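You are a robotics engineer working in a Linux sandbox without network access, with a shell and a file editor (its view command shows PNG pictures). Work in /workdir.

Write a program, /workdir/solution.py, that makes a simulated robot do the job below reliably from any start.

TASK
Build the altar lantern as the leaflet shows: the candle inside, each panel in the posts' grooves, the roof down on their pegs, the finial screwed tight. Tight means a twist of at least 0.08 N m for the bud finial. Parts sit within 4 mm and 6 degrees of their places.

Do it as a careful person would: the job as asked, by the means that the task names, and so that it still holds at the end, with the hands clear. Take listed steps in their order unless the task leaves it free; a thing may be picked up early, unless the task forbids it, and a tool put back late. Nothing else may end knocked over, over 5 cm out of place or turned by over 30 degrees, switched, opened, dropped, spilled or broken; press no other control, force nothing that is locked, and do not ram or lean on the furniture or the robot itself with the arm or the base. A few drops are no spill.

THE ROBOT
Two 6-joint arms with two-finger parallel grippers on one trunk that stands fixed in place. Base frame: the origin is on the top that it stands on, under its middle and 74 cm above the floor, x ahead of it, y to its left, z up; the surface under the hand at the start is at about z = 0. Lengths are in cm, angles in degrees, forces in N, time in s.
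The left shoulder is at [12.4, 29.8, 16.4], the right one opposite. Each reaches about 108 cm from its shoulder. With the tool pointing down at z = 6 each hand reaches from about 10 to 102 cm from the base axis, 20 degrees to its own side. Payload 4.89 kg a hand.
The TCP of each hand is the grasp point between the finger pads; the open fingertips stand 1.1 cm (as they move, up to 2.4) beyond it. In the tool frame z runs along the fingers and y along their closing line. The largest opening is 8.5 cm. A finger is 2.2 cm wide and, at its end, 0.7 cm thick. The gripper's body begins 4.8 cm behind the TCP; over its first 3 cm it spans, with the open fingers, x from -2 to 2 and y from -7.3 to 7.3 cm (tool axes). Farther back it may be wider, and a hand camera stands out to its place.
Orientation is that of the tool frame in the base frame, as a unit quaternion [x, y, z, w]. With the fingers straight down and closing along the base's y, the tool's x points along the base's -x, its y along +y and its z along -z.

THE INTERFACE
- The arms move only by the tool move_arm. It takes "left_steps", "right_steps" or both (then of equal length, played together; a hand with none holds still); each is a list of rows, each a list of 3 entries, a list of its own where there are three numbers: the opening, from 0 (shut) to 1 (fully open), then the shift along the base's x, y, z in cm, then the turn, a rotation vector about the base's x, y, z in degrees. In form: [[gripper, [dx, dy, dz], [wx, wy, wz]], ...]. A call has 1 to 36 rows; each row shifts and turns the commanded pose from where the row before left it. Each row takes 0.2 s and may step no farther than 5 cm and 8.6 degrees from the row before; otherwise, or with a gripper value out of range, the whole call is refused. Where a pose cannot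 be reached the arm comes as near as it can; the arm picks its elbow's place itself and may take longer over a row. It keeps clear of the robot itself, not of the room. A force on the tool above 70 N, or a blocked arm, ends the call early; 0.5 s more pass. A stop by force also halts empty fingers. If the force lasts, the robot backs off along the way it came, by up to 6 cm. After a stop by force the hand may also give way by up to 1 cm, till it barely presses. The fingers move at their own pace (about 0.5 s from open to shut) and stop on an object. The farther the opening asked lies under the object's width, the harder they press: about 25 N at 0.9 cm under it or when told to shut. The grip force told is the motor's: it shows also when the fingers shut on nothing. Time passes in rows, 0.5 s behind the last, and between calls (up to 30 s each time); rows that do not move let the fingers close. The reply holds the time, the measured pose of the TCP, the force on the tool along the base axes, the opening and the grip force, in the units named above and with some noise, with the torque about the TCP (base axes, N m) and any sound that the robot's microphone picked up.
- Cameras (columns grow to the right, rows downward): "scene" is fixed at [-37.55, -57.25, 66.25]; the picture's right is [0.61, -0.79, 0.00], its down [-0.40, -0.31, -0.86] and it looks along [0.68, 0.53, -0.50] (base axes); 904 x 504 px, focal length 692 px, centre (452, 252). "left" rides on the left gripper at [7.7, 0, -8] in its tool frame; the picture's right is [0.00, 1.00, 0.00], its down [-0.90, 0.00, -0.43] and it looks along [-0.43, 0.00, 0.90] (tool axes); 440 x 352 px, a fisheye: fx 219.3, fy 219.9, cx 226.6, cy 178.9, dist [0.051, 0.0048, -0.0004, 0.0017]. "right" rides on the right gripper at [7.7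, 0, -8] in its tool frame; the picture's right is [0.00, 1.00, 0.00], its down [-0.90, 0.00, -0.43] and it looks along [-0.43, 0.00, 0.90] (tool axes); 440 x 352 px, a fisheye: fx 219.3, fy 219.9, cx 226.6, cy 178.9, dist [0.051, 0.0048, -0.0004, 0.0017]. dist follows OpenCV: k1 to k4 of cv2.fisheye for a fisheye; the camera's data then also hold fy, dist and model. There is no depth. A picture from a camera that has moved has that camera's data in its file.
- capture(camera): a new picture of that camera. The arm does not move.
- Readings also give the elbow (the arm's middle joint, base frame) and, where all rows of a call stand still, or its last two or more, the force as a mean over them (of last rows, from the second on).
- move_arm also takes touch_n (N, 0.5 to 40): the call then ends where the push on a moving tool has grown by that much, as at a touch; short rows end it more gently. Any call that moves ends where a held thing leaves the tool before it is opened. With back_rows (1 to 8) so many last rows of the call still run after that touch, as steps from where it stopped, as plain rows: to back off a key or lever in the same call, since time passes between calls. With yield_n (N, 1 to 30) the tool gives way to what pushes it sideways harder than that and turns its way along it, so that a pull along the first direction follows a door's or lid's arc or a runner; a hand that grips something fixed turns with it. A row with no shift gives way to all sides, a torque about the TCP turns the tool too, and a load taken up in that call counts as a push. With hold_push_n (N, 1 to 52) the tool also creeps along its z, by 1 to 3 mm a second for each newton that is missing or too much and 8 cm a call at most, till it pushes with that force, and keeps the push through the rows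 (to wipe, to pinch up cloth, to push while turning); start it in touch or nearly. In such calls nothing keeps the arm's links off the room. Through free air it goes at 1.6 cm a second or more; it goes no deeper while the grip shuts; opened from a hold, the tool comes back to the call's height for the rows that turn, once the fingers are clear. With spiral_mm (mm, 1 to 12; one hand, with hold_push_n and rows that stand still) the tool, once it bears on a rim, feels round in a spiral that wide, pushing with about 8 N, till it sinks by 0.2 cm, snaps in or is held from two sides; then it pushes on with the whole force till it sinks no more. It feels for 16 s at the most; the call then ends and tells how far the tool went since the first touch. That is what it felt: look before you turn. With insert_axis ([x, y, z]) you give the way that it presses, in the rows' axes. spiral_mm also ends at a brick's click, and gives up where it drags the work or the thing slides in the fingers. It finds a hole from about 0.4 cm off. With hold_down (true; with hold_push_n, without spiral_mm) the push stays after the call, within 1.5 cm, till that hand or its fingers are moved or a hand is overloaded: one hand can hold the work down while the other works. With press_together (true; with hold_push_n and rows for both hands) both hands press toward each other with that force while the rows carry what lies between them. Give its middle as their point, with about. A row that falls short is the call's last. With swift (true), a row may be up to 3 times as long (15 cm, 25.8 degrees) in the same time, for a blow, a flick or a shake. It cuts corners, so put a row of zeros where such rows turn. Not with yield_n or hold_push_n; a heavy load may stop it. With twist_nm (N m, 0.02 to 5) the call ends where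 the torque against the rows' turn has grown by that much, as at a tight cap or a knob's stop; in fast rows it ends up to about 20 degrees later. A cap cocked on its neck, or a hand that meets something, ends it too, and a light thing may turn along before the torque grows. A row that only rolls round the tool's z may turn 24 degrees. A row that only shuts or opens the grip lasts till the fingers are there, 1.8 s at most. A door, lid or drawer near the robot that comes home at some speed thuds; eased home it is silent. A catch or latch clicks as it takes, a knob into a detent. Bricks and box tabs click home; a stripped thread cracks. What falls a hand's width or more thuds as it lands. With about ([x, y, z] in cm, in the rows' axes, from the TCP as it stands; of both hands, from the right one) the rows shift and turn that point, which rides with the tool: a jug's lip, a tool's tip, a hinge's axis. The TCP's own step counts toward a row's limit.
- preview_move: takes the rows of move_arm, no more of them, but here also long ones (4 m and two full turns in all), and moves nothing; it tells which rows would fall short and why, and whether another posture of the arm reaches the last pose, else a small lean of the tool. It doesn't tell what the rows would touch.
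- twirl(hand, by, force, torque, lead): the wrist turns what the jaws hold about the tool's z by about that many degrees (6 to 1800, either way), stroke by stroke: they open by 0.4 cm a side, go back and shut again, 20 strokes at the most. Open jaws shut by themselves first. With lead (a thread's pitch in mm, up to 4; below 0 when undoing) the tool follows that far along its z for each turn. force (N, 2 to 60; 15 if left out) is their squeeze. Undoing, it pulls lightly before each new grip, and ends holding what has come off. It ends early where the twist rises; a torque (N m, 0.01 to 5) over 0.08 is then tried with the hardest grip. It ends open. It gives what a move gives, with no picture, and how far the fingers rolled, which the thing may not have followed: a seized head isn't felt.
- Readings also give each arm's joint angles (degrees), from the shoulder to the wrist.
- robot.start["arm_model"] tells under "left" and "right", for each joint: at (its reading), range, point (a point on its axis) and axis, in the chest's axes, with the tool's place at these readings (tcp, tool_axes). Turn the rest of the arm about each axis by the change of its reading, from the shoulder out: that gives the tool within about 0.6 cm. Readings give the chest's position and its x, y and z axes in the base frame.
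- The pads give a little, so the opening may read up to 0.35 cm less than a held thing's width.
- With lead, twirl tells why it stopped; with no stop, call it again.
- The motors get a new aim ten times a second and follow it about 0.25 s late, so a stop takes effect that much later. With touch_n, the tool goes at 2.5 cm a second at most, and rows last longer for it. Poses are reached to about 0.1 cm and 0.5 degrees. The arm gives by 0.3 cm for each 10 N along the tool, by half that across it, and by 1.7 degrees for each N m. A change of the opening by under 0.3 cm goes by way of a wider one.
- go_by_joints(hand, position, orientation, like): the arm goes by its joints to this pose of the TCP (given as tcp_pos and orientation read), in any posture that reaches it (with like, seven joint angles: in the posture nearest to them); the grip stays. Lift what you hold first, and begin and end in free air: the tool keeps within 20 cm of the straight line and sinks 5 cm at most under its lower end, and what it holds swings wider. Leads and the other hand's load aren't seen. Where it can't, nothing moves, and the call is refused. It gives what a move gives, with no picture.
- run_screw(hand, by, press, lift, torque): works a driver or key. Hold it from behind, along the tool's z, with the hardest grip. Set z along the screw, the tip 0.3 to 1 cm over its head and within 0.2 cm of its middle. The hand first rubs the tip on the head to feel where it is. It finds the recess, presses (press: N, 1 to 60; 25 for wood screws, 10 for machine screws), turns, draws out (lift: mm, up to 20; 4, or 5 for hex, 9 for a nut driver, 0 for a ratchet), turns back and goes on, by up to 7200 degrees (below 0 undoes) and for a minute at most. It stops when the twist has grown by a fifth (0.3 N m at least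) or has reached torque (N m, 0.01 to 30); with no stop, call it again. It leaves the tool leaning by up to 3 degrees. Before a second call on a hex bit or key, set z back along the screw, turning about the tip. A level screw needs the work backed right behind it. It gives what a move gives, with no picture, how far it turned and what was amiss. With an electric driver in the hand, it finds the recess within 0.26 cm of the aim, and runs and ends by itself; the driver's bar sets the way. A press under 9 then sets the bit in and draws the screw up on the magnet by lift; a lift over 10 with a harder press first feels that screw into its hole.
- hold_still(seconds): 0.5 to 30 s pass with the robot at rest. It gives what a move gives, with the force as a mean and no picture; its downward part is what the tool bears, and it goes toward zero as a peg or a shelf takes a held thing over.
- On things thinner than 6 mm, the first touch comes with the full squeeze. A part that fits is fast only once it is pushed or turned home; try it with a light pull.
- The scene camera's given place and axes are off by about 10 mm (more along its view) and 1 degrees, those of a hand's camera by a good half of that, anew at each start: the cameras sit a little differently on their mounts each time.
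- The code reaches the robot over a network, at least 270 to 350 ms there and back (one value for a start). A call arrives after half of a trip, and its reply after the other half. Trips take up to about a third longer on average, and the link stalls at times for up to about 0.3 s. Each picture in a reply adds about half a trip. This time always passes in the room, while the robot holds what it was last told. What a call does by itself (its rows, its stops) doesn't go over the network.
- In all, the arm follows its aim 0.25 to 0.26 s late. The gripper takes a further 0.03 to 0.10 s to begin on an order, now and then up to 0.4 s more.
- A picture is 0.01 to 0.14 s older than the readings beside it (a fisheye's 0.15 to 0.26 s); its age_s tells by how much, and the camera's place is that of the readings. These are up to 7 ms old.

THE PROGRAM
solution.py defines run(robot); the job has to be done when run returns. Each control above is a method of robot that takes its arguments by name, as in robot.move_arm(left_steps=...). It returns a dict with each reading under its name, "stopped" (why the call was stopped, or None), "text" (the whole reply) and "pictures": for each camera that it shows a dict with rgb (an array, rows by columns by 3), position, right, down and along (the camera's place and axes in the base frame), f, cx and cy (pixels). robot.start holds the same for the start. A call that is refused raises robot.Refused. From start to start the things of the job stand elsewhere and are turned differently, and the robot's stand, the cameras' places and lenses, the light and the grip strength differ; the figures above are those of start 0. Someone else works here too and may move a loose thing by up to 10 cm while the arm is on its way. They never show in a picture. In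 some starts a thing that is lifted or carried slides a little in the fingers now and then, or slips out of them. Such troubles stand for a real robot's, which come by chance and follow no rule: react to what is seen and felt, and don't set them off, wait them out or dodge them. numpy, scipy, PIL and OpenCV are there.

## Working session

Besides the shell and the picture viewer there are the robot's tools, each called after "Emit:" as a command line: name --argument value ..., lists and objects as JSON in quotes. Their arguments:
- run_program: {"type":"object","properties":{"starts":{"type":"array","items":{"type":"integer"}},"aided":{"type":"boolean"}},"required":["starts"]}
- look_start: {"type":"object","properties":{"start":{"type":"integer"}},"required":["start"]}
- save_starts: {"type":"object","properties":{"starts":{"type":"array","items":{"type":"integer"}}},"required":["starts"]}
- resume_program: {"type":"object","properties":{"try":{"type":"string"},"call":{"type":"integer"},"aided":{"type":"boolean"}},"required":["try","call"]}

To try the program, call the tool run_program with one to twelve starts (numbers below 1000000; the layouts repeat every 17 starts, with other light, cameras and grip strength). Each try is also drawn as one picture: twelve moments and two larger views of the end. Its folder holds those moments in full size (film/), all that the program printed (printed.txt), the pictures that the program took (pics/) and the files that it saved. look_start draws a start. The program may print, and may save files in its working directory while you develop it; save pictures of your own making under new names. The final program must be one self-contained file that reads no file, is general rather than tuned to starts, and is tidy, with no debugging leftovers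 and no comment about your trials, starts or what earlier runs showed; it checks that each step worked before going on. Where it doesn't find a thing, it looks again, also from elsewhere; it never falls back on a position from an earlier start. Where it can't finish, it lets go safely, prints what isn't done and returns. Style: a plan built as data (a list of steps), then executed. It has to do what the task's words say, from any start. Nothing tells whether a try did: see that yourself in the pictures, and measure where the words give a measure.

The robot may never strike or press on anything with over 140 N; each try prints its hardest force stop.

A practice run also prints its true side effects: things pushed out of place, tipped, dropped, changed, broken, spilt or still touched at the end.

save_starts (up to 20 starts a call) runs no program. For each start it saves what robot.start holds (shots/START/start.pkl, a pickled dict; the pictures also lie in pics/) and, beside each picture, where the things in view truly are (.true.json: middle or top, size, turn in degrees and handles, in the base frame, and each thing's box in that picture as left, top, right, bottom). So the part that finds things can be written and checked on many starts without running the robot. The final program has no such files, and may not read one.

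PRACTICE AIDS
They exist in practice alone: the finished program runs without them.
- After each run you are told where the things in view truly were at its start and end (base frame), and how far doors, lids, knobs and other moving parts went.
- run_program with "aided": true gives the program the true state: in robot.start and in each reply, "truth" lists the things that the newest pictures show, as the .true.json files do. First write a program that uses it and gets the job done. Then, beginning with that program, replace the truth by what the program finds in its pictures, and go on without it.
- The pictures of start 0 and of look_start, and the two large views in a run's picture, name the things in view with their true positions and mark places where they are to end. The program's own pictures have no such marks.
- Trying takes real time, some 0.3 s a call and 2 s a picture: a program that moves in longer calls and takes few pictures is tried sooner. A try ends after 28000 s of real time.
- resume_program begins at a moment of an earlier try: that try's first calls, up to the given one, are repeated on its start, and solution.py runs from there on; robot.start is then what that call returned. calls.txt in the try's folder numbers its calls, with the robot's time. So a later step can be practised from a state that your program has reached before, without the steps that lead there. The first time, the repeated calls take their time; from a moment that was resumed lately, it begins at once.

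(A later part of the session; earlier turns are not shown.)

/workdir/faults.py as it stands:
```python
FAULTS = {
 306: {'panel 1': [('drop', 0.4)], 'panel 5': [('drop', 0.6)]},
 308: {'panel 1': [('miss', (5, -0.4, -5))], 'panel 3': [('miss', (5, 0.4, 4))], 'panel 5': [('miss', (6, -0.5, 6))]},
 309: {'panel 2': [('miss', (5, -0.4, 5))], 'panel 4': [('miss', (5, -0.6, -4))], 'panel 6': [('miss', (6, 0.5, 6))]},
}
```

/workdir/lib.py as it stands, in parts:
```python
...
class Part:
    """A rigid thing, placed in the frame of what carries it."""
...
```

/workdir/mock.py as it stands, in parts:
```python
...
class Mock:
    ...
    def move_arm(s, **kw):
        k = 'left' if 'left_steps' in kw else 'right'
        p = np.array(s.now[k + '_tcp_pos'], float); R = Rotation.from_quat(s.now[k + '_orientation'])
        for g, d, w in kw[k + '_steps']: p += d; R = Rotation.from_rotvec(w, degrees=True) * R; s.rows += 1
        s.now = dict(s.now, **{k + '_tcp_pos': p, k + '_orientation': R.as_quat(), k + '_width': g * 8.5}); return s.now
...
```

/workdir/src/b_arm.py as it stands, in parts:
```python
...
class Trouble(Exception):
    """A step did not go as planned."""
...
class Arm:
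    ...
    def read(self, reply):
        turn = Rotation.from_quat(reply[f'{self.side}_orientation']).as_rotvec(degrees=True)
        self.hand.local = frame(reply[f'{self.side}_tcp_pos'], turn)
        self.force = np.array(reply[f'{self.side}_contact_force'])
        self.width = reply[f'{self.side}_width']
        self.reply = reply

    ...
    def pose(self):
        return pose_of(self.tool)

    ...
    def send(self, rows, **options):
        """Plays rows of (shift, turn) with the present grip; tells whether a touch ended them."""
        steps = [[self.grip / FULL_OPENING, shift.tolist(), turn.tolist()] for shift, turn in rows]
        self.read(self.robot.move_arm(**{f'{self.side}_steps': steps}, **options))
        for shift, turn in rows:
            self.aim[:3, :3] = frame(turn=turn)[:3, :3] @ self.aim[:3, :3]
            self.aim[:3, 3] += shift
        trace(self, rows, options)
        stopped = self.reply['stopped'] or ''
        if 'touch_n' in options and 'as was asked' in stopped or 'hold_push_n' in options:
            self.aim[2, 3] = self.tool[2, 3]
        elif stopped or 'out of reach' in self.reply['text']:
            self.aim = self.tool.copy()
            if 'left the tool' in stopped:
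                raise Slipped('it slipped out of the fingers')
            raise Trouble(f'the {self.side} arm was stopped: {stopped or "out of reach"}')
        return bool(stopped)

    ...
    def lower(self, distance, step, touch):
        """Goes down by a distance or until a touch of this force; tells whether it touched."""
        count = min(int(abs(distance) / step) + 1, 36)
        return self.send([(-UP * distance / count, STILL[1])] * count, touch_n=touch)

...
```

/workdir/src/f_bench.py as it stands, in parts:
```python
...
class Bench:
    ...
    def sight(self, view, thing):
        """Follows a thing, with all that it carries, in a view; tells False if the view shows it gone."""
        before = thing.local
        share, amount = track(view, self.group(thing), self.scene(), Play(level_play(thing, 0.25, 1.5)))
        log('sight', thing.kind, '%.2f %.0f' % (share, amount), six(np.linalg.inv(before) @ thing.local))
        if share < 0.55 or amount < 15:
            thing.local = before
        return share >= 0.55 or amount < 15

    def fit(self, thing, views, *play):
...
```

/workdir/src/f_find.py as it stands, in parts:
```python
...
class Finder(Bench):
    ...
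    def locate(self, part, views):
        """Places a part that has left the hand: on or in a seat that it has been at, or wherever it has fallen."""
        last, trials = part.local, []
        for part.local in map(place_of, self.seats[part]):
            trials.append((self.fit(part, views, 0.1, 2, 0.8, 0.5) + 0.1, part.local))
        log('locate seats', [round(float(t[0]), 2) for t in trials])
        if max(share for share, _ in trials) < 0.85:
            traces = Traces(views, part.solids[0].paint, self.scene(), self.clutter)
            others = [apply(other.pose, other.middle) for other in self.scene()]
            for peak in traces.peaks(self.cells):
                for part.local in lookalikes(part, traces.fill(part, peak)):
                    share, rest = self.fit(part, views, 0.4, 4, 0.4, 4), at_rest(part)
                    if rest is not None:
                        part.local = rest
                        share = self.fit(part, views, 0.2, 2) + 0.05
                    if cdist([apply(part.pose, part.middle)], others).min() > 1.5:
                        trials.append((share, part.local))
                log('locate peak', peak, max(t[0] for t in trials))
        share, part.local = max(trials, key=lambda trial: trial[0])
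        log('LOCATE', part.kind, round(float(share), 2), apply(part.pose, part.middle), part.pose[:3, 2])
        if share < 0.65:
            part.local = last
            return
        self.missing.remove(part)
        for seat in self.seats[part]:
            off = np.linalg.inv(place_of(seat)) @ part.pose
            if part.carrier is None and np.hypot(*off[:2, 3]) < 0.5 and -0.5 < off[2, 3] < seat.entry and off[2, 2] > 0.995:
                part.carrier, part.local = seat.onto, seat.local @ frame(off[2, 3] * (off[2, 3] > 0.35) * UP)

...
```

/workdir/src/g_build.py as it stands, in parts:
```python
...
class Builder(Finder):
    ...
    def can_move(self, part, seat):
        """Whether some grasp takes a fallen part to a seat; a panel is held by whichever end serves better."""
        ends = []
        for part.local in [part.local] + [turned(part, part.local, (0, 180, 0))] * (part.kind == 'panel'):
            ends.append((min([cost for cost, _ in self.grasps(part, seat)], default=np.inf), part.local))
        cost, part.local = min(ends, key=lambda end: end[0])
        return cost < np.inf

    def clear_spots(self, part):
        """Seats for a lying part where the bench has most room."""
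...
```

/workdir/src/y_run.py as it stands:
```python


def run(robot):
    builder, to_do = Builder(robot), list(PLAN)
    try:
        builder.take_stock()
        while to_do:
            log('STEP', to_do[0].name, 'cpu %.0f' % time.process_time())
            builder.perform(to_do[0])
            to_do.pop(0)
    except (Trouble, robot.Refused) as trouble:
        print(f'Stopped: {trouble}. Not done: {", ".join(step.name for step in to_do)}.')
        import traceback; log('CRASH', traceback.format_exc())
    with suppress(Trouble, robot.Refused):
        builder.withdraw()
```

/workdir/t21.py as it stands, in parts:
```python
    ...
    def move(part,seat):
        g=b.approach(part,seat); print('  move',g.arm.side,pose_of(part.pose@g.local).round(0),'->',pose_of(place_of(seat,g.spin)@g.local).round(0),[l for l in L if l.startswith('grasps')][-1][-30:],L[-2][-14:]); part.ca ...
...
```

```bash
cd /workdir; cat src/g_build.py
```

```text
# ---------------------------------------------------------------- handling the parts

# height: of the TCP over the part's foot; bite: how far the fingers reach down its sides;
# opening, shut, width: of the jaws before, asked and when holding; turns, pitches: of the tool about the part, best first;
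# period: the turn after which the part fits its place again; twists: what eases it past the rim of its place;
# play: how it may shift in the jaws (a panel shows the camera only its edge, so its slide is felt instead).
Handling = namedtuple('Handling', 'height bite opening shut width turns pitches period twists play')
ANY_TURN = range(0, 360, 30)
ROUND_PLAY, DANGLING_PLAY = (0.1, 0.02, 0.15, 0, 1.0, 0), (0.05, 0.05, 0.1, 5.0, 1.5, 1.0)
STANDING = {
    'candle': Handling(3.6, 2.8, 6.0, 2.9, 3.75, ANY_TURN, (0, 20, 35), 30, (), ROUND_PLAY),
    'post': Handling(11.5, 2.9, 3.4, 1.0, 2.0, (0, 10, -10, 180), (0, 15), 360, (2, -4, 6, -8), (0.05, 0.02, 0.15, 0.1, 1.0, 4.0)),
    'panel': Handling(9.2, 3.2, 1.7, 0.0, 0.5, (0, 180), (0, 15), 180, (), None),
    'roof': Handling(5.95, 1.5, 5.0, 2.2, 3.4, ANY_TURN, (0,), 60, (1.5, -3), (0.1, 0.02, 0.1, 0.1, 1.0, 2.0)),
    'finial': Handling(2.75, 1.7, 4.6, 1.8, 2.65, ANY_TURN, (0, 20, 35), 30, (), ROUND_PLAY),
}
SLANTS = (45, 60, -60, 30, -45, -30, 75, -75, 90, -90, 15, 0, 105)
LYING = {
    'candle': STANDING['candle']._replace(height=2.6, bite=1.0, pitches=SLANTS),
    'post': STANDING['post']._replace(height=9.5, bite=1.0, opening=4.0, pitches=SLANTS, period=180),
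    'panel': STANDING['panel']._replace(height=8.0, bite=1.0, opening=7.2, shut=4.8, width=5.76, pitches=SLANTS, twists=(1.5, -3),
                                        play=(0.1, 0.02, 0.15, 0.3, 3.0, 0.5)),
    'finial': STANDING['finial']._replace(height=1.9, bite=0.8, pitches=SLANTS),
}
HOVER, LIFT = 3.2, 3.0
PROBES = [ORIGIN] * 2 + [radius * heading(angle + 450 * radius) for radius in (0.1, 0.2) for angle in (0, 180, 90, 270)]
THREAD_PITCH, THREAD_TURNS, TIGHT = 0.1, 6, 0.12
ATTEMPTS = 5

# A grasp is the tool's frame in the part's, and the turn with which the part is then set down.
Grasp = namedtuple('Grasp', 'arm how local spin')
Step = namedtuple('Step', 'name action kind onto local entry')


def grip_frame(how, turn, pitch):
    return tool_frames(tool_pose((how.height + 0.012 * abs(pitch) * (how.bite > 1)) * UP, turn, pitch))


def holds(part):
    """The ways for a hand to hold a part as it stands, leans or lies: (handling, the tool's frame in the part's, awkwardness)."""
    found, how = [], STANDING[part.kind]
    for turn, pitch in itertools.product(how.turns, () if part.lies else how.pitches):
        found.append((how, grip_frame(how, turn, pitch), pitch / 10 + 0.6 * how.turns.index(turn) * (part.kind == 'post')))
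    if part.leans and part.kind in LYING:
        how, down = LYING[part.kind], unit(-part.pose[2, :3] * [part.kind != 'panel', 1, 0])
        under = PANEL_THICKNESS / 2 if part.kind == 'panel' else how.width / 2
        for turn, pitch, lower in itertools.product(bearing(down) + np.array([0, 180]), how.pitches, (0, 2) if part.kind in SLOTS else (0,)):
            tool = frame(-lower * UP) @ grip_frame(how, turn, pitch)
            tips = apply(tool, np.c_[rectangle(2.2, how.width), np.full(4, fingertip(how.width))])
            if part.lies:
                # The fingertips stop short of what the part lies on.
                tool = frame(-max((tips @ down).max() - under + 0.08, 0) * down) @ tool
            if (part.pose @ tool)[2, 2] < -0.45:
                found.append((how, tool, 0.15 * (how.pitches.index(pitch) + lower)))
    return found


def standoff(part, grasp):
    """How far over its grip the open hand stands to look at a part."""
    over = outline([part])[:, 2].max() - (part.pose @ grasp.local)[2, 3]
    return max(over + fingertip(grasp.how.opening) + 2.0, 4.0)


def load_of(part, in_hand):
    """Spheres, in the tool frame, of a part that is held like this."""
    points = outline([Part(part.kind, in_hand)], 1.5)
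    return np.c_[points, np.full(len(points), 0.4)]


class Builder(Finder):
    """Takes parts and sets them in their places."""

    turns = 0.0  # that the finial has made on its thread
    gripped = None  # the held part's frame in the hand, and the width of the jaws, when they shut

    def grasps(self, part, seat):
        """The ways to take a part and to set it down, best first: (cost, grasp)."""
        # The fingers are known to fit between a standing part's neighbours on its rack and on the lantern.
        beside = [[part]] * 2 if part.leans else [[part.root], [part, self.things['base']]]
        columns = [self.columns(*left_out) for left_out in ([], *beside)]
        rated = []
        for arm in self.arms:
            other = self.other(arm)
            spheres = np.vstack([MAST, other.spheres(self.parking(other)[-1])])
            every, by_source, by_seat = [Obstacles(each, spheres) for each in columns]
            known = {}

            def room(pose, near, opening):
                key = (near, *np.round(pose, 2))
                if key not in known:
                    known[key] = min(arm.clearance(pose, near, opening, NO_LOAD),
                                     arm.clearance(raised(pose, 14), every, opening, NO_LOAD), 3.0)
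                return known[key]

            for how, local, awkward in holds(part):
                for spin in range(0, 360, how.period):
                    take, put = pose_of(part.pose @ local), pose_of(place_of(seat, spin) @ local)
                    least = min(room(take, by_source, how.opening), room(put, by_seat, how.opening))
                    if least > -0.5 * part.leans:
                        rolls = np.array([wrap(pose[3] - arm.swing(pose)[0]) for pose in (take, put)])
                        cost = (np.abs(rolls).sum() + np.ptp(rolls)) / 600 + 1.5 * (arm is not self.active) + awkward
                        rated.append((cost - least + 3 * (least < 0.4), Grasp(arm, how, local, spin)))
        rated.sort(key=lambda entry: entry[0])
        log('grasps', [(g.arm.side[0], pose_of(g.local)[3::2], g.spin, round(float(cost), 1)) for cost, g in rated[:3]], len(rated))
        return rated

    def approach(self, part, seat):
        """Brings the open hand over a part by the best grasp whose whole way is clear; returns that grasp."""
        grasps = [grasp for _, grasp in self.grasps(part, seat)]
        for arm in dict.fromkeys(grasp.arm for grasp in grasps):
            self.make_way(arm)
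            tried = []
            for grasp in [grasp for grasp in grasps if grasp.arm is arm]:
                take, put = pose_of(part.pose @ grasp.local), pose_of(place_of(seat, grasp.spin) @ grasp.local)
                if len(tried) == 24 or sum(np.allclose(take, earlier) for earlier in tried) == 2:
                    continue
                tried.append(take)
                arm.grip = grasp.how.opening
                room, there = self.way(arm, raised(take, standoff(part, grasp)))
                scene = self.surroundings(arm, part), grasp.how.width, load_of(part, np.linalg.inv(grasp.local))
                spare, over = arm.route(raised(take, LIFT), raised(put, seat.entry + HOVER), *scene)
                log('approach', arm.side, pose_of(grasp.local)[3::2], grasp.spin, 'room %.1f %.1f' % (room, spare))
                if min(room, spare) > 0.5 and not arm.refuses(there, [take], over, [put]):
                    arm.follow(there)
                    return grasp
        raise Trouble(f'no arm can take the {part.kind} to its place')

    def come_to(self, part, seat):
        """Approaches a part until a look from there shows it, and the loose things beside it, in their places."""
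        gone = [thing for thing in (self.things['base'], part.root) if thing in self.missing]
        for _ in range(4):
            for thing in gone:
                if thing in self.missing:
                    self.search(thing)
            grasp = self.approach(part, seat)
            view = self.look(grasp.arm)
            near = [thing for thing in self.scene(part) if thing.kind in LOOSE and thing.carrier is None
                    and part.carrier is None and np.linalg.norm(thing.pose[:2, 3] - part.pose[:2, 3]) < 20]
            gone = [thing for thing in (part.root, *near) if not self.sight(view, thing)]
            if not gone:
                return grasp
            self.missing += gone
        raise Trouble(f'the {part.kind} is not where it was seen')

    def sight_held(self, view, part, grasp):
        """Follows how the held part sits in the jaws; tells how far it has slid down."""
        how, (first, width) = grasp.how, self.gripped
        pivot = upright(0, 0, how.height, bearing(first[1, :3]) - 90)
        if grasp.arm.width < width - 0.1:
            play, guesses = DANGLING_PLAY, [first @ frame((0.3 - how.bite) * UP)]
        elif how.play:
            play, guesses = how.play, [part.local] + [first @ frame(-slide * UP) for slide in np.arange(0.4, how.bite, 0.4)]
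        else:
            return 0.0
        trials = [(0.45, guesses[0])]
        for guess in guesses:
            part.local = guess
            share, _ = track(view, [part], self.scene(), Play((part, play, pivot)))
            trials.append((share - 0.06 * (guess is not guesses[0]), part.local))
        part.local = max(trials, key=lambda trial: trial[0])[1]
        log('held', part.kind, np.array([t[0] for t in trials[1:]]), 'foot', part.local[:3, 3] - first[:3, 3], 'turn', turn_between(first, part.local))
        slide = (first[:3, 3] - part.local[:3, 3]) @ first[:3, 2]
        if slide < 0.25:
            part.local = part.local @ frame(slide * UP)
        return slide

    def reach_down(self, part, grasp):
        """Lowers the open hand round the part that it stands over; returns the pose aimed at."""
        arm, pose = grasp.arm, pose_of(part.pose @ grasp.local)
        if arm.glide(raised(pose, standoff(part, grasp) - 1.2)) or arm.lower(arm.pose[2] - pose[2] - 0.8, 0.5, 6) or arm.glide(pose):
            arm.rise(standoff(part, grasp))
            raise Trouble(f'the fingers met something by the {part.kind}')
        return pose

    def take(self, part, grasp):
        """Shuts the hand that stands over a part on it."""
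        arm, pose = grasp.arm, self.reach_down(part, grasp)
        sits = np.linalg.inv(arm.tool) @ part.pose
        arm.set_grip(grasp.how.shut)
        if abs(arm.width - grasp.how.width) > 0.35:
            self.release(part, grasp, None)
            raise Trouble(f'the fingers did not get the {part.kind}')
        part.carrier, part.local = arm.hand, np.linalg.inv(tool_frames(pose)) @ part.pose
        part.local[[0, 2], 3] = sits[[0, 2], 3]
        arm.load, self.gripped = load_of(part, part.local), (part.local, arm.width)

    def lift(self, part, grasp):
        """Lifts a part, and checks that it has come along."""
        grasp.arm.rise(LIFT)
        if self.sight_held(self.look(grasp.arm), part, grasp) > grasp.how.bite / 4:
            raise Trouble(f'the {part.kind} slid in the fingers')

    def seat_pose(self, part, seat, grasp):
        """The pose of the tool that puts the held part on a seat."""
        return pose_of(place_of(seat, grasp.spin) @ np.linalg.inv(part.local))

    def feel_in(self, part, grasp, seated, entry):
        """Lowers the held part past the rim of its place and presses it home; tells whether it got there."""
        arm, foot, rim = grasp.arm, part.local[:3, 3], max(entry - 0.45, 0.28)

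        def height():
            return arm.pose[2] - seated[2]

        off = lambda: 10 * apply(upright(0, 0, 0, -seated[3]), apply(arm.tool, foot) - apply(tool_frames(seated), foot))
        touched = height() > entry and (arm.glide(raised(seated, entry + 0.4), foot) or arm.lower(height() - rim + 0.4, 0.12, 4))
        log('ENTRY', touched, 'foot mm', off())
        if height() > entry + 0.35:
            # It meets the rim early, so it has slid down in the jaws.
            part.local = part.local @ frame((entry - height()) * UP)
            return False
        for twist in (0, *grasp.how.twists):
            if height() > rim:
                arm.push(7, 5, twist, foot)
                log('PUSHED', twist, 'foot mm', off())
        if height() > rim:
            return False
        touched = touched and height() < 0.18 or arm.lower(height() + grasp.how.bite, 0.35, 5)
        for force in (8, 14):
            if height() > 0.18:
                arm.push(force, 8 + int(2.5 * height()))
        log('HOME', touched, 'foot mm', off())
        return touched and height() < max(entry / 3, 0.28)

    def insert(self, part, seat, grasp):
        """Carries the held part to a seat and feels it in, looking again after each miss."""
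        arm = grasp.arm
        for probe in PROBES:
            seated = self.seat_pose(part, seat, grasp)
            if np.linalg.norm(arm.pose[:2] - seated[:2]) > 1:
                self.travel(arm, raised(seated, seat.entry + HOVER))
            view = self.look(arm)
            self.sight_held(view, part, grasp)
            if seat.onto and not self.sight(view, seat.onto):
                self.missing.append(seat.onto.root)
                self.search(seat.onto.root)
                continue
            seated = self.seat_pose(part, seat, grasp)
            seated[:3] += apply(upright(0, 0, 0, seated[3]), probe)
            log('PROBE', part.kind, 10 * probe)
            if self.feel_in(part, grasp, seated, seat.entry):
                return
            arm.rise(self.seat_pose(part, seat, grasp)[2] + seat.entry + 2 - arm.pose[2])
        raise Trouble(f'the {part.kind} does not go into its place')

    def release(self, part, grasp, seat):
        """Opens the hand and draws it off a part that is now on a seat, or (None) somewhere unknown."""
        arm = grasp.arm
        arm.set_grip(grasp.how.opening)
        arm.load = NO_LOAD
        if seat:
            part.carrier, part.local = seat.onto, seat.local @ upright(0, 0, 0, grasp.spin)
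        else:
            self.lose(part)
        arm.rise(standoff(part, grasp), 1.0)

    def put_back(self, part, grasp, origin):
        """Returns a held part to where it came from; failing that, sets it down on whatever is under it."""
        grasp = grasp._replace(spin=0)
        try:
            self.insert(part, origin, grasp)
        except Trouble as trouble:
            origin = None
            while not isinstance(trouble, Slipped) and part.pose[2, 3] > -0.5 and not grasp.arm.lower(5, 0.4, 4):
                pass
        self.release(part, grasp, origin)

    def move(self, part, seat):
        """Takes a part to a seat; the hand is open and clear of it afterwards, whatever happened."""
        grasp = self.come_to(part, seat)
        origin = self.seat_of(part)
        self.seats[part] += [origin, seat]
        self.take(part, grasp)
        try:
            self.lift(part, grasp)
            self.insert(part, seat, grasp)
        except Slipped:
            self.release(part, grasp, None)
            raise
        except Trouble:
            self.put_back(part, grasp, origin)
            raise
        self.release(part, grasp, seat)

    def inspect(self, part):
        """Checks that a part stands on its seat."""
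        view, seated = self.look(self.active), part.local
        self.sight(view, part.carrier)
        spin = 3 if STANDING[part.kind].period > 30 else 0
        share, amount = track(view, [part], self.scene(), Play((part, (0.1, 0.1, 0.2, 0.5, 0.5, spin), OWN)))
        log('INSPECT', part.kind, '%.2f %.0f' % (share, amount), six(np.linalg.inv(seated) @ part.local))
        off, part.local = np.linalg.norm(part.local[:3, 3] - seated[:3, 3]), seated
        if share < 0.5 or off > 0.35:
            self.lose(part)
            raise Trouble(f'the {part.kind} is not seen in its place')

    def can_move(self, part, seat):
        """Whether some grasp takes a fallen part to a seat; a panel is held by whichever end serves better."""
        ends = []
        for part.local in [part.local] + [turned(part, part.local, (0, 180, 0))] * (part.kind == 'panel'):
            ends.append((min([cost for cost, _ in self.grasps(part, seat)], default=np.inf), part.local))
        cost, part.local = min(ends, key=lambda end: end[0])
        return cost < np.inf

    def clear_spots(self, part):
        """Seats for a lying part where the bench has most room."""
        cells = self.cells[(np.abs(self.cells - [32, 0]) < [16, 50]).all(1)]
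        room = cdist(cells, np.vstack([self.columns(part), *[arm.foot for arm in self.arms]])[:, :2]).min(1)
        for _ in range(3):
            spot = cells[room.argmax()]
            room[np.linalg.norm(cells - spot, axis=1) < 12] = 0
            for yaw in range(0, 360, 45):
                yield Seat(None, on_bench(part, upright(*spot, 0, yaw) @ frame(turn=(90, 0, 0)) @ frame(-part.middle)), 0.3)

    def stand_up(self, part):
        """Stands a fallen post or panel in its rack; where it lies too cramped for that, by way of a clear spot."""
        slot = self.seats[part][0]
        if not self.can_move(part, slot):
            for spot in self.clear_spots(part):
                if self.can_move(Part(part.kind, spot.local), slot) and self.can_move(part, spot):
                    self.move(part, spot)
                    self.can_move(part, slot)
                    break
        self.move(part, slot)

    def mount(self, part, seat):
        """Sets a part in its place."""
        if part in self.missing:
            self.search(part)
            if part.carrier is seat.onto and abs(part.local[2, 3] - seat.local[2, 3]) < 0.01:
                return
        if part.leans and part.kind in SLOTS:
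            self.stand_up(part)
        self.move(part, seat)
        self.inspect(part)

    def approach_upright(self, part):
        """Brings the open hand over a part so that the wrist has most room to roll; returns that grasp."""
        how = STANDING[part.kind]
        rolls = np.linspace(-110, 110, 12)[:, None] * tool_pose(ORIGIN, 1)
        for arm in (self.active, self.other(self.active)):
            self.make_way(arm)
            arm.grip = how.opening
            scene = self.surroundings(arm, part.root), how.opening, NO_LOAD
            grasps = [Grasp(arm, how, grip_frame(how, turn, 0), 0) for turn in range(0, 360, 15)]
            rooms = [arm.clearance(pose_of(part.pose @ grasp.local) + rolls, *scene) for grasp in grasps]
            grasp = grasps[np.argmax(rooms)]
            pose = pose_of(part.pose @ grasp.local)
            room, there = self.way(arm, raised(pose, standoff(part, grasp)))
            log('upright', arm.side, 'room %.1f %.1f' % (room, max(rooms)))
            if min(room, max(rooms)) > 0.5 and not arm.refuses(there, [pose]):
                arm.follow(there)
                return grasp
        raise Trouble(f'no arm has room to turn the {part.kind}')

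    def screw(self, part, seat):
        """Turns the part that rests on its stud until it is tight."""
        if part in self.missing:
            self.mount(part, self.seats[part][-1])
        grasp = self.approach_upright(part)
        arm = grasp.arm
        self.inspect(part)
        pose, before = self.reach_down(part, grasp), self.turns
        for _ in range(2 * THREAD_TURNS):
            stopped = arm.twirl(360, TIGHT, THREAD_PITCH)
            self.turns += arm.reply['fingers rolled'] / 360
            log('TWIRL', self.turns, arm.pose - pose, stopped)
            if stopped:
                break
            arm.glide(tool_pose(pose[:3] - THREAD_PITCH * (min(self.turns, THREAD_TURNS) - before) * UP, arm.pose[3]))
        tight = 'twist' in stopped and self.turns > THREAD_TURNS - 1
        self.seats[part].append(seat._replace(local=seat.local @ frame(THREAD_PITCH * max(THREAD_TURNS - self.turns, 0) * UP)))
        self.release(part, grasp, self.seats[part][-1])
        if not tight:
            raise Trouble(f'the {part.kind} is not tight after {self.turns:.1f} turns')

    def perform(self, step):
        """Does a step of the plan, trying again after trouble."""
        base = self.things['base']
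        part = self.things.get(step.kind) or next(part for part in self.parts if part.kind == step.kind and not part.rides_on(base))
        for _ in range(ATTEMPTS):
            try:
                return step.action(self, part, Seat(self.things[step.onto], step.local, step.entry))
            except Trouble as trouble:
                print(f'{step.name}: {trouble}')
                log('TROUBLE', trouble)
        raise Trouble(f'{step.name} failed {ATTEMPTS} times')

    def withdraw(self):
        """Draws the working hand up, clear of the work."""
        if self.active:
            self.travel(self.active, raised(self.active.pose, np.clip(45 - self.active.pose[2], 0, 12)))
```

```bash
cd /workdir; python3 - <<'EOF'
import re
def sub(path, a, b):
    s = open(path).read()
    assert s.count(a) == 1, (path, a, s.count(a))
    open(path, 'w').write(s.replace(a, b))

sub('src/f_bench.py', "        return share >= 0.55 or amount < 15\n", "        return share > 0.3 or amount < 15\n")
sub('src/f_find.py', "        if share < 0.65:\n", "        if share < 0.7:\n")
sub('src/b_arm.py', """        self.read(self.robot.move_arm(**{f'{self.side}_steps': steps}, **options))
""", """        try:
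            self.read(self.robot.move_arm(**{f'{self.side}_steps': steps}, **options))
        except self.robot.Refused as refusal:
            raise Trouble(f'a move was refused: {refusal}') from refusal
""")
sub('src/g_build.py', """            origin = None
            while not isinstance(trouble, Slipped) and part.pose[2, 3] > -0.5 and not grasp.arm.lower(5, 0.4, 4):
                pass
""", """            origin, down = None, isinstance(trouble, Slipped)
            with suppress(Trouble):
                while not down and part.pose[2, 3] > -0.5:
                    down = grasp.arm.lower(5, 0.4, 4)
""")
sub('src/g_build.py', """    def can_move(self, part, seat):
        \"\"\"Whether some grasp takes a fallen part to a seat; a panel is held by whichever end serves better.\"\"\"
""", """    def effort(self, part, seat):
        \"\"\"The cost of the best grasp that takes a fallen part to a seat; a panel is held by whichever end serves better.\"\"\"
""")
sub('src/g_build.py', "        return cost < np.inf\n", "        return cost\n")
sub('src/g_build.py', """        if not self.can_move(part, slot):
            for spot in self.clear_spots(part):
                if self.can_move(Part(part.kind, spot.local), slot) and self.can_move(part, spot):
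                    self.move(part, spot)
                    self.can_move(part, slot)
                    break
""", """        if self.effort(part, slot) == np.inf:
            spots = sorted(((self.effort(Part(part.kind, spot.local), slot), spot) for spot in self.clear_spots(part)), key=lambda entry: entry[0])
            for spot in [spot for cost, spot in spots if cost < np.inf]:
                if self.effort(part, spot) < np.inf:
                    self.move(part, spot)
                    self.effort(part, slot)
                    break
""")
EOF
./build.sh src/y_run.py src/z_dev.py; cat t21.py; cat summ.py; ls runs | tail -12; grep -h "LOCATE" runs/02[234]*/log.txt | head -50
```

```text
from mock import *
for run in sys.argv[1:]:
    b,part,V=final_state(run); b.locate(part,V); print(run,[l for l in L if 'LOCATE' in l][-1])
    if part in b.missing: continue
    def move(part,seat):
        g=b.approach(part,seat); print('  move',g.arm.side,pose_of(part.pose@g.local).round(0),'->',pose_of(place_of(seat,g.spin)@g.local).round(0),[l for l in L if l.startswith('grasps')][-1][-30:],L[-2][-14:]); part.carrier,part.local=seat.onto,seat.local@upright(0,0,0,g.spin)
    b.move=move; t=time.time()
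    try: b.stand_up(part)
    except Trouble as e: print('  ',e); print(*[l[:150] for l in L[-8:] if 'prev' not in l],sep='\n')
    print('  time %.0f'%(time.time()-t),flush=True)
import sys, glob, re
for pat in sys.argv[1:]:
  for d in sorted(glob.glob(f'runs/{pat}*')):
    L=open(d+'/log.txt').read().split('\n'); out=[]; cur=None
    for l in L:
        if l.startswith('STEP'): cur=[l[5:].split(' cpu')[0].replace('panel ','L').replace('post ','P'),0,0,'']; out.append(cur); cpu=l.split('cpu')[-1]
        elif cur is None: continue
        elif l.startswith('approach') or l.startswith('upright'): cur[3]=l.split()[1][0]
        elif l.startswith('PROBE'): cur[1]+=1
        elif l.startswith('PUSHED'): cur[2]+=1
        elif l.startswith('find') : cur[0]+='?'
        elif l.startswith('TROUBLE') : cur[0]+='!'
        elif l.startswith('CRASH') : cur[0]+='CRASH'
    print(d[5:], ' '.join(f"{n}{a}" + (f"({p},{q})" if p>1 or q else '') for n,p,q,a in out), 'cpu', cpu)
021_start62
022_start300
022_start301
022_start302
022_start303
023_start304
023_start305
023_start306
023_start307
024_start306
024_start308
024_start309
LOCATE post 1.04 [18.61 21.41  6.99] [-0. -0.  1.]
LOCATE post 1.01 [23.4  12.54  6.99] [-0.  0.  1.]
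LOCATE panel 0.96 [32.27 24.7   5.38] [-0.01 -0.    1.  ]
LOCATE candle 1.1 [ 18.29 -25.82   2.16] [ 0. -0.  1.]
LOCATE post 1.06 [22.48 16.75  7.  ] [-0. -0.  1.]
LOCATE post 1.03 [28.25 19.58  7.  ] [-0. -0.  1.]
LOCATE panel 1.06 [37.9  11.59  5.42] [0. 0. 1.]
LOCATE panel 0.98 [38.49 23.83  5.39] [0.01 0.02 1.  ]
LOCATE roof 1.08 [ 40.03 -29.21   3.04] [0. 0. 1.]
LOCATE finial 1.1 [ 17.43 -33.02   2.07] [-0.  0.  1.]
LOCATE post 0.93 [3.24 5.88 1.  ] [-0.99 -0.15  0.  ]
LOCATE candle 1.05 [ 25.79 -13.93   2.05] [-0.  0.  1.]
LOCATE roof 0.96 [ 37.29 -12.76   3.03] [0. 0. 1.]
LOCATE finial 1.05 [18.3  -0.28  2.  ] [0. 0. 1.]
LOCATE panel 1.0 [31.34  7.33  1.38] [0.6  0.79 0.15]
LOCATE post 0.52 [45.42  3.98  1.48] [ 0.1  -0.99  0.06]
LOCATE post 0.53 [45.37  4.94  1.  ] [-0.11  0.99 -0.  ]
LOCATE post 0.53 [45.69  3.46  1.  ] [-0.11  0.99  0.  ]
LOCATE post 0.51 [45.6   3.04  0.99] [-0.11  0.99  0.  ]
LOCATE post 0.55 [45.38  4.88  0.99] [-0.11  0.99  0.  ]
LOCATE post 0.54 [45.36  4.97  1.  ] [-0.11  0.99 -0.  ]
LOCATE post 0.49 [45.64  3.51  1.  ] [-0.11  0.99 -0.  ]
LOCATE post 0.57 [45.38  4.81  1.  ] [-0.11  0.99  0.  ]
LOCATE post 0.52 [45.42  3.99  1.45] [ 0.09 -0.99  0.05]
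LOCATE post 0.54 [45.37  4.95  1.  ] [-0.11  0.99 -0.  ]
LOCATE post 0.59 [45.49  4.89  1.  ] [-0.11  0.99  0.  ]
LOCATE post 0.53 [45.36  4.84  1.16] [-0.1   0.99 -0.1 ]
LOCATE post 0.54 [45.31  4.81  1.48] [-0.09  1.   -0.04]
LOCATE post 0.47 [69.74 33.    4.67] [-0.5  -0.72  0.48]
LOCATE post 0.59 [45.44  5.86  1.  ] [ 0.11 -0.99  0.  ]
LOCATE post 0.49 [45.62  2.73  0.99] [-0.11  0.99  0.  ]
LOCATE panel 1.03 [24.42  0.73  0.26] [ 0.5   0.86 -0.  ]
LOCATE panel 1.04 [37.91  4.42  0.26] [-0.02  1.    0.  ]
LOCATE panel 0.37 [17.36 10.11  5.4 ] [ 0.   -0.01  1.  ]
LOCATE panel 0.89 [37.75 13.17  2.46] [ 0.02 -1.   -0.02]
LOCATE panel 0.45 [16.82  0.49  8.74] [-0.  0.  1.]
LOCATE panel 0.4 [16.91  0.57  8.72] [-0.  0.  1.]
LOCATE panel 0.45 [37.4  24.23  5.44] [-0.  0.  1.]
LOCATE panel 0.66 [37.51 24.18 -0.65] [-0.  0.  1.]
LOCATE panel 0.43 [36.14 14.09  3.23] [-0.61  0.73  0.31]
LOCATE panel 0.89 [36.18 14.29  3.76] [ 0.37 -0.88  0.3 ]
```

```bash
cd /workdir; cp faults.py faults_old.py; echo "FAULTS = {}" > faults.py; OMP_NUM_THREADS=1 timeout 550 python3 t21.py 024_start309 024_start306 2>&1 | tail -20
```

```text
024_start309 LOCATE panel 0.89 [36.18 14.29  3.76] [ 0.37 -0.88  0.3 ]
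  move left [ 37.  12.   6. 114.  -3. -17.] -> [  21.  -42.    2. -180.    0.   -0.] ay([-90., -75.]), 180, 6.1)] 5 0 room 2.5 1.2
   no arm can take the panel to its place
grasps [('l', array([-90., -90.]), 180, 2.7), ('l', array([90., 75.]), 180, 5.5), ('l', array([-90., -75.]), 180, 6.1)] 5
approach left [-90. -90.] 180 room 2.5 1.2
grasps [('r', array([90., 30.]), 0, 5.6)] 1
grasps [] 0
grasps [('r', array([90., 30.]), 0, 5.6)] 1
travel left [ 26.94  20.32  52.   -19.61   0.     0.  ] room 2.5
approach right [90. 30.] 0 room 0.4 2.3
  time 54
024_start306 LOCATE panel 1.03 [24.42  0.73  0.26] [ 0.5   0.86 -0.  ]
  move left [  25.    2.    2. -120.   -0.   30.] -> [ 33.  12.   6. -87.   0. -60.] y([ 90., -75.]), 180, 0.4)] 13 0 room 2.5 2.5
  time 3
```

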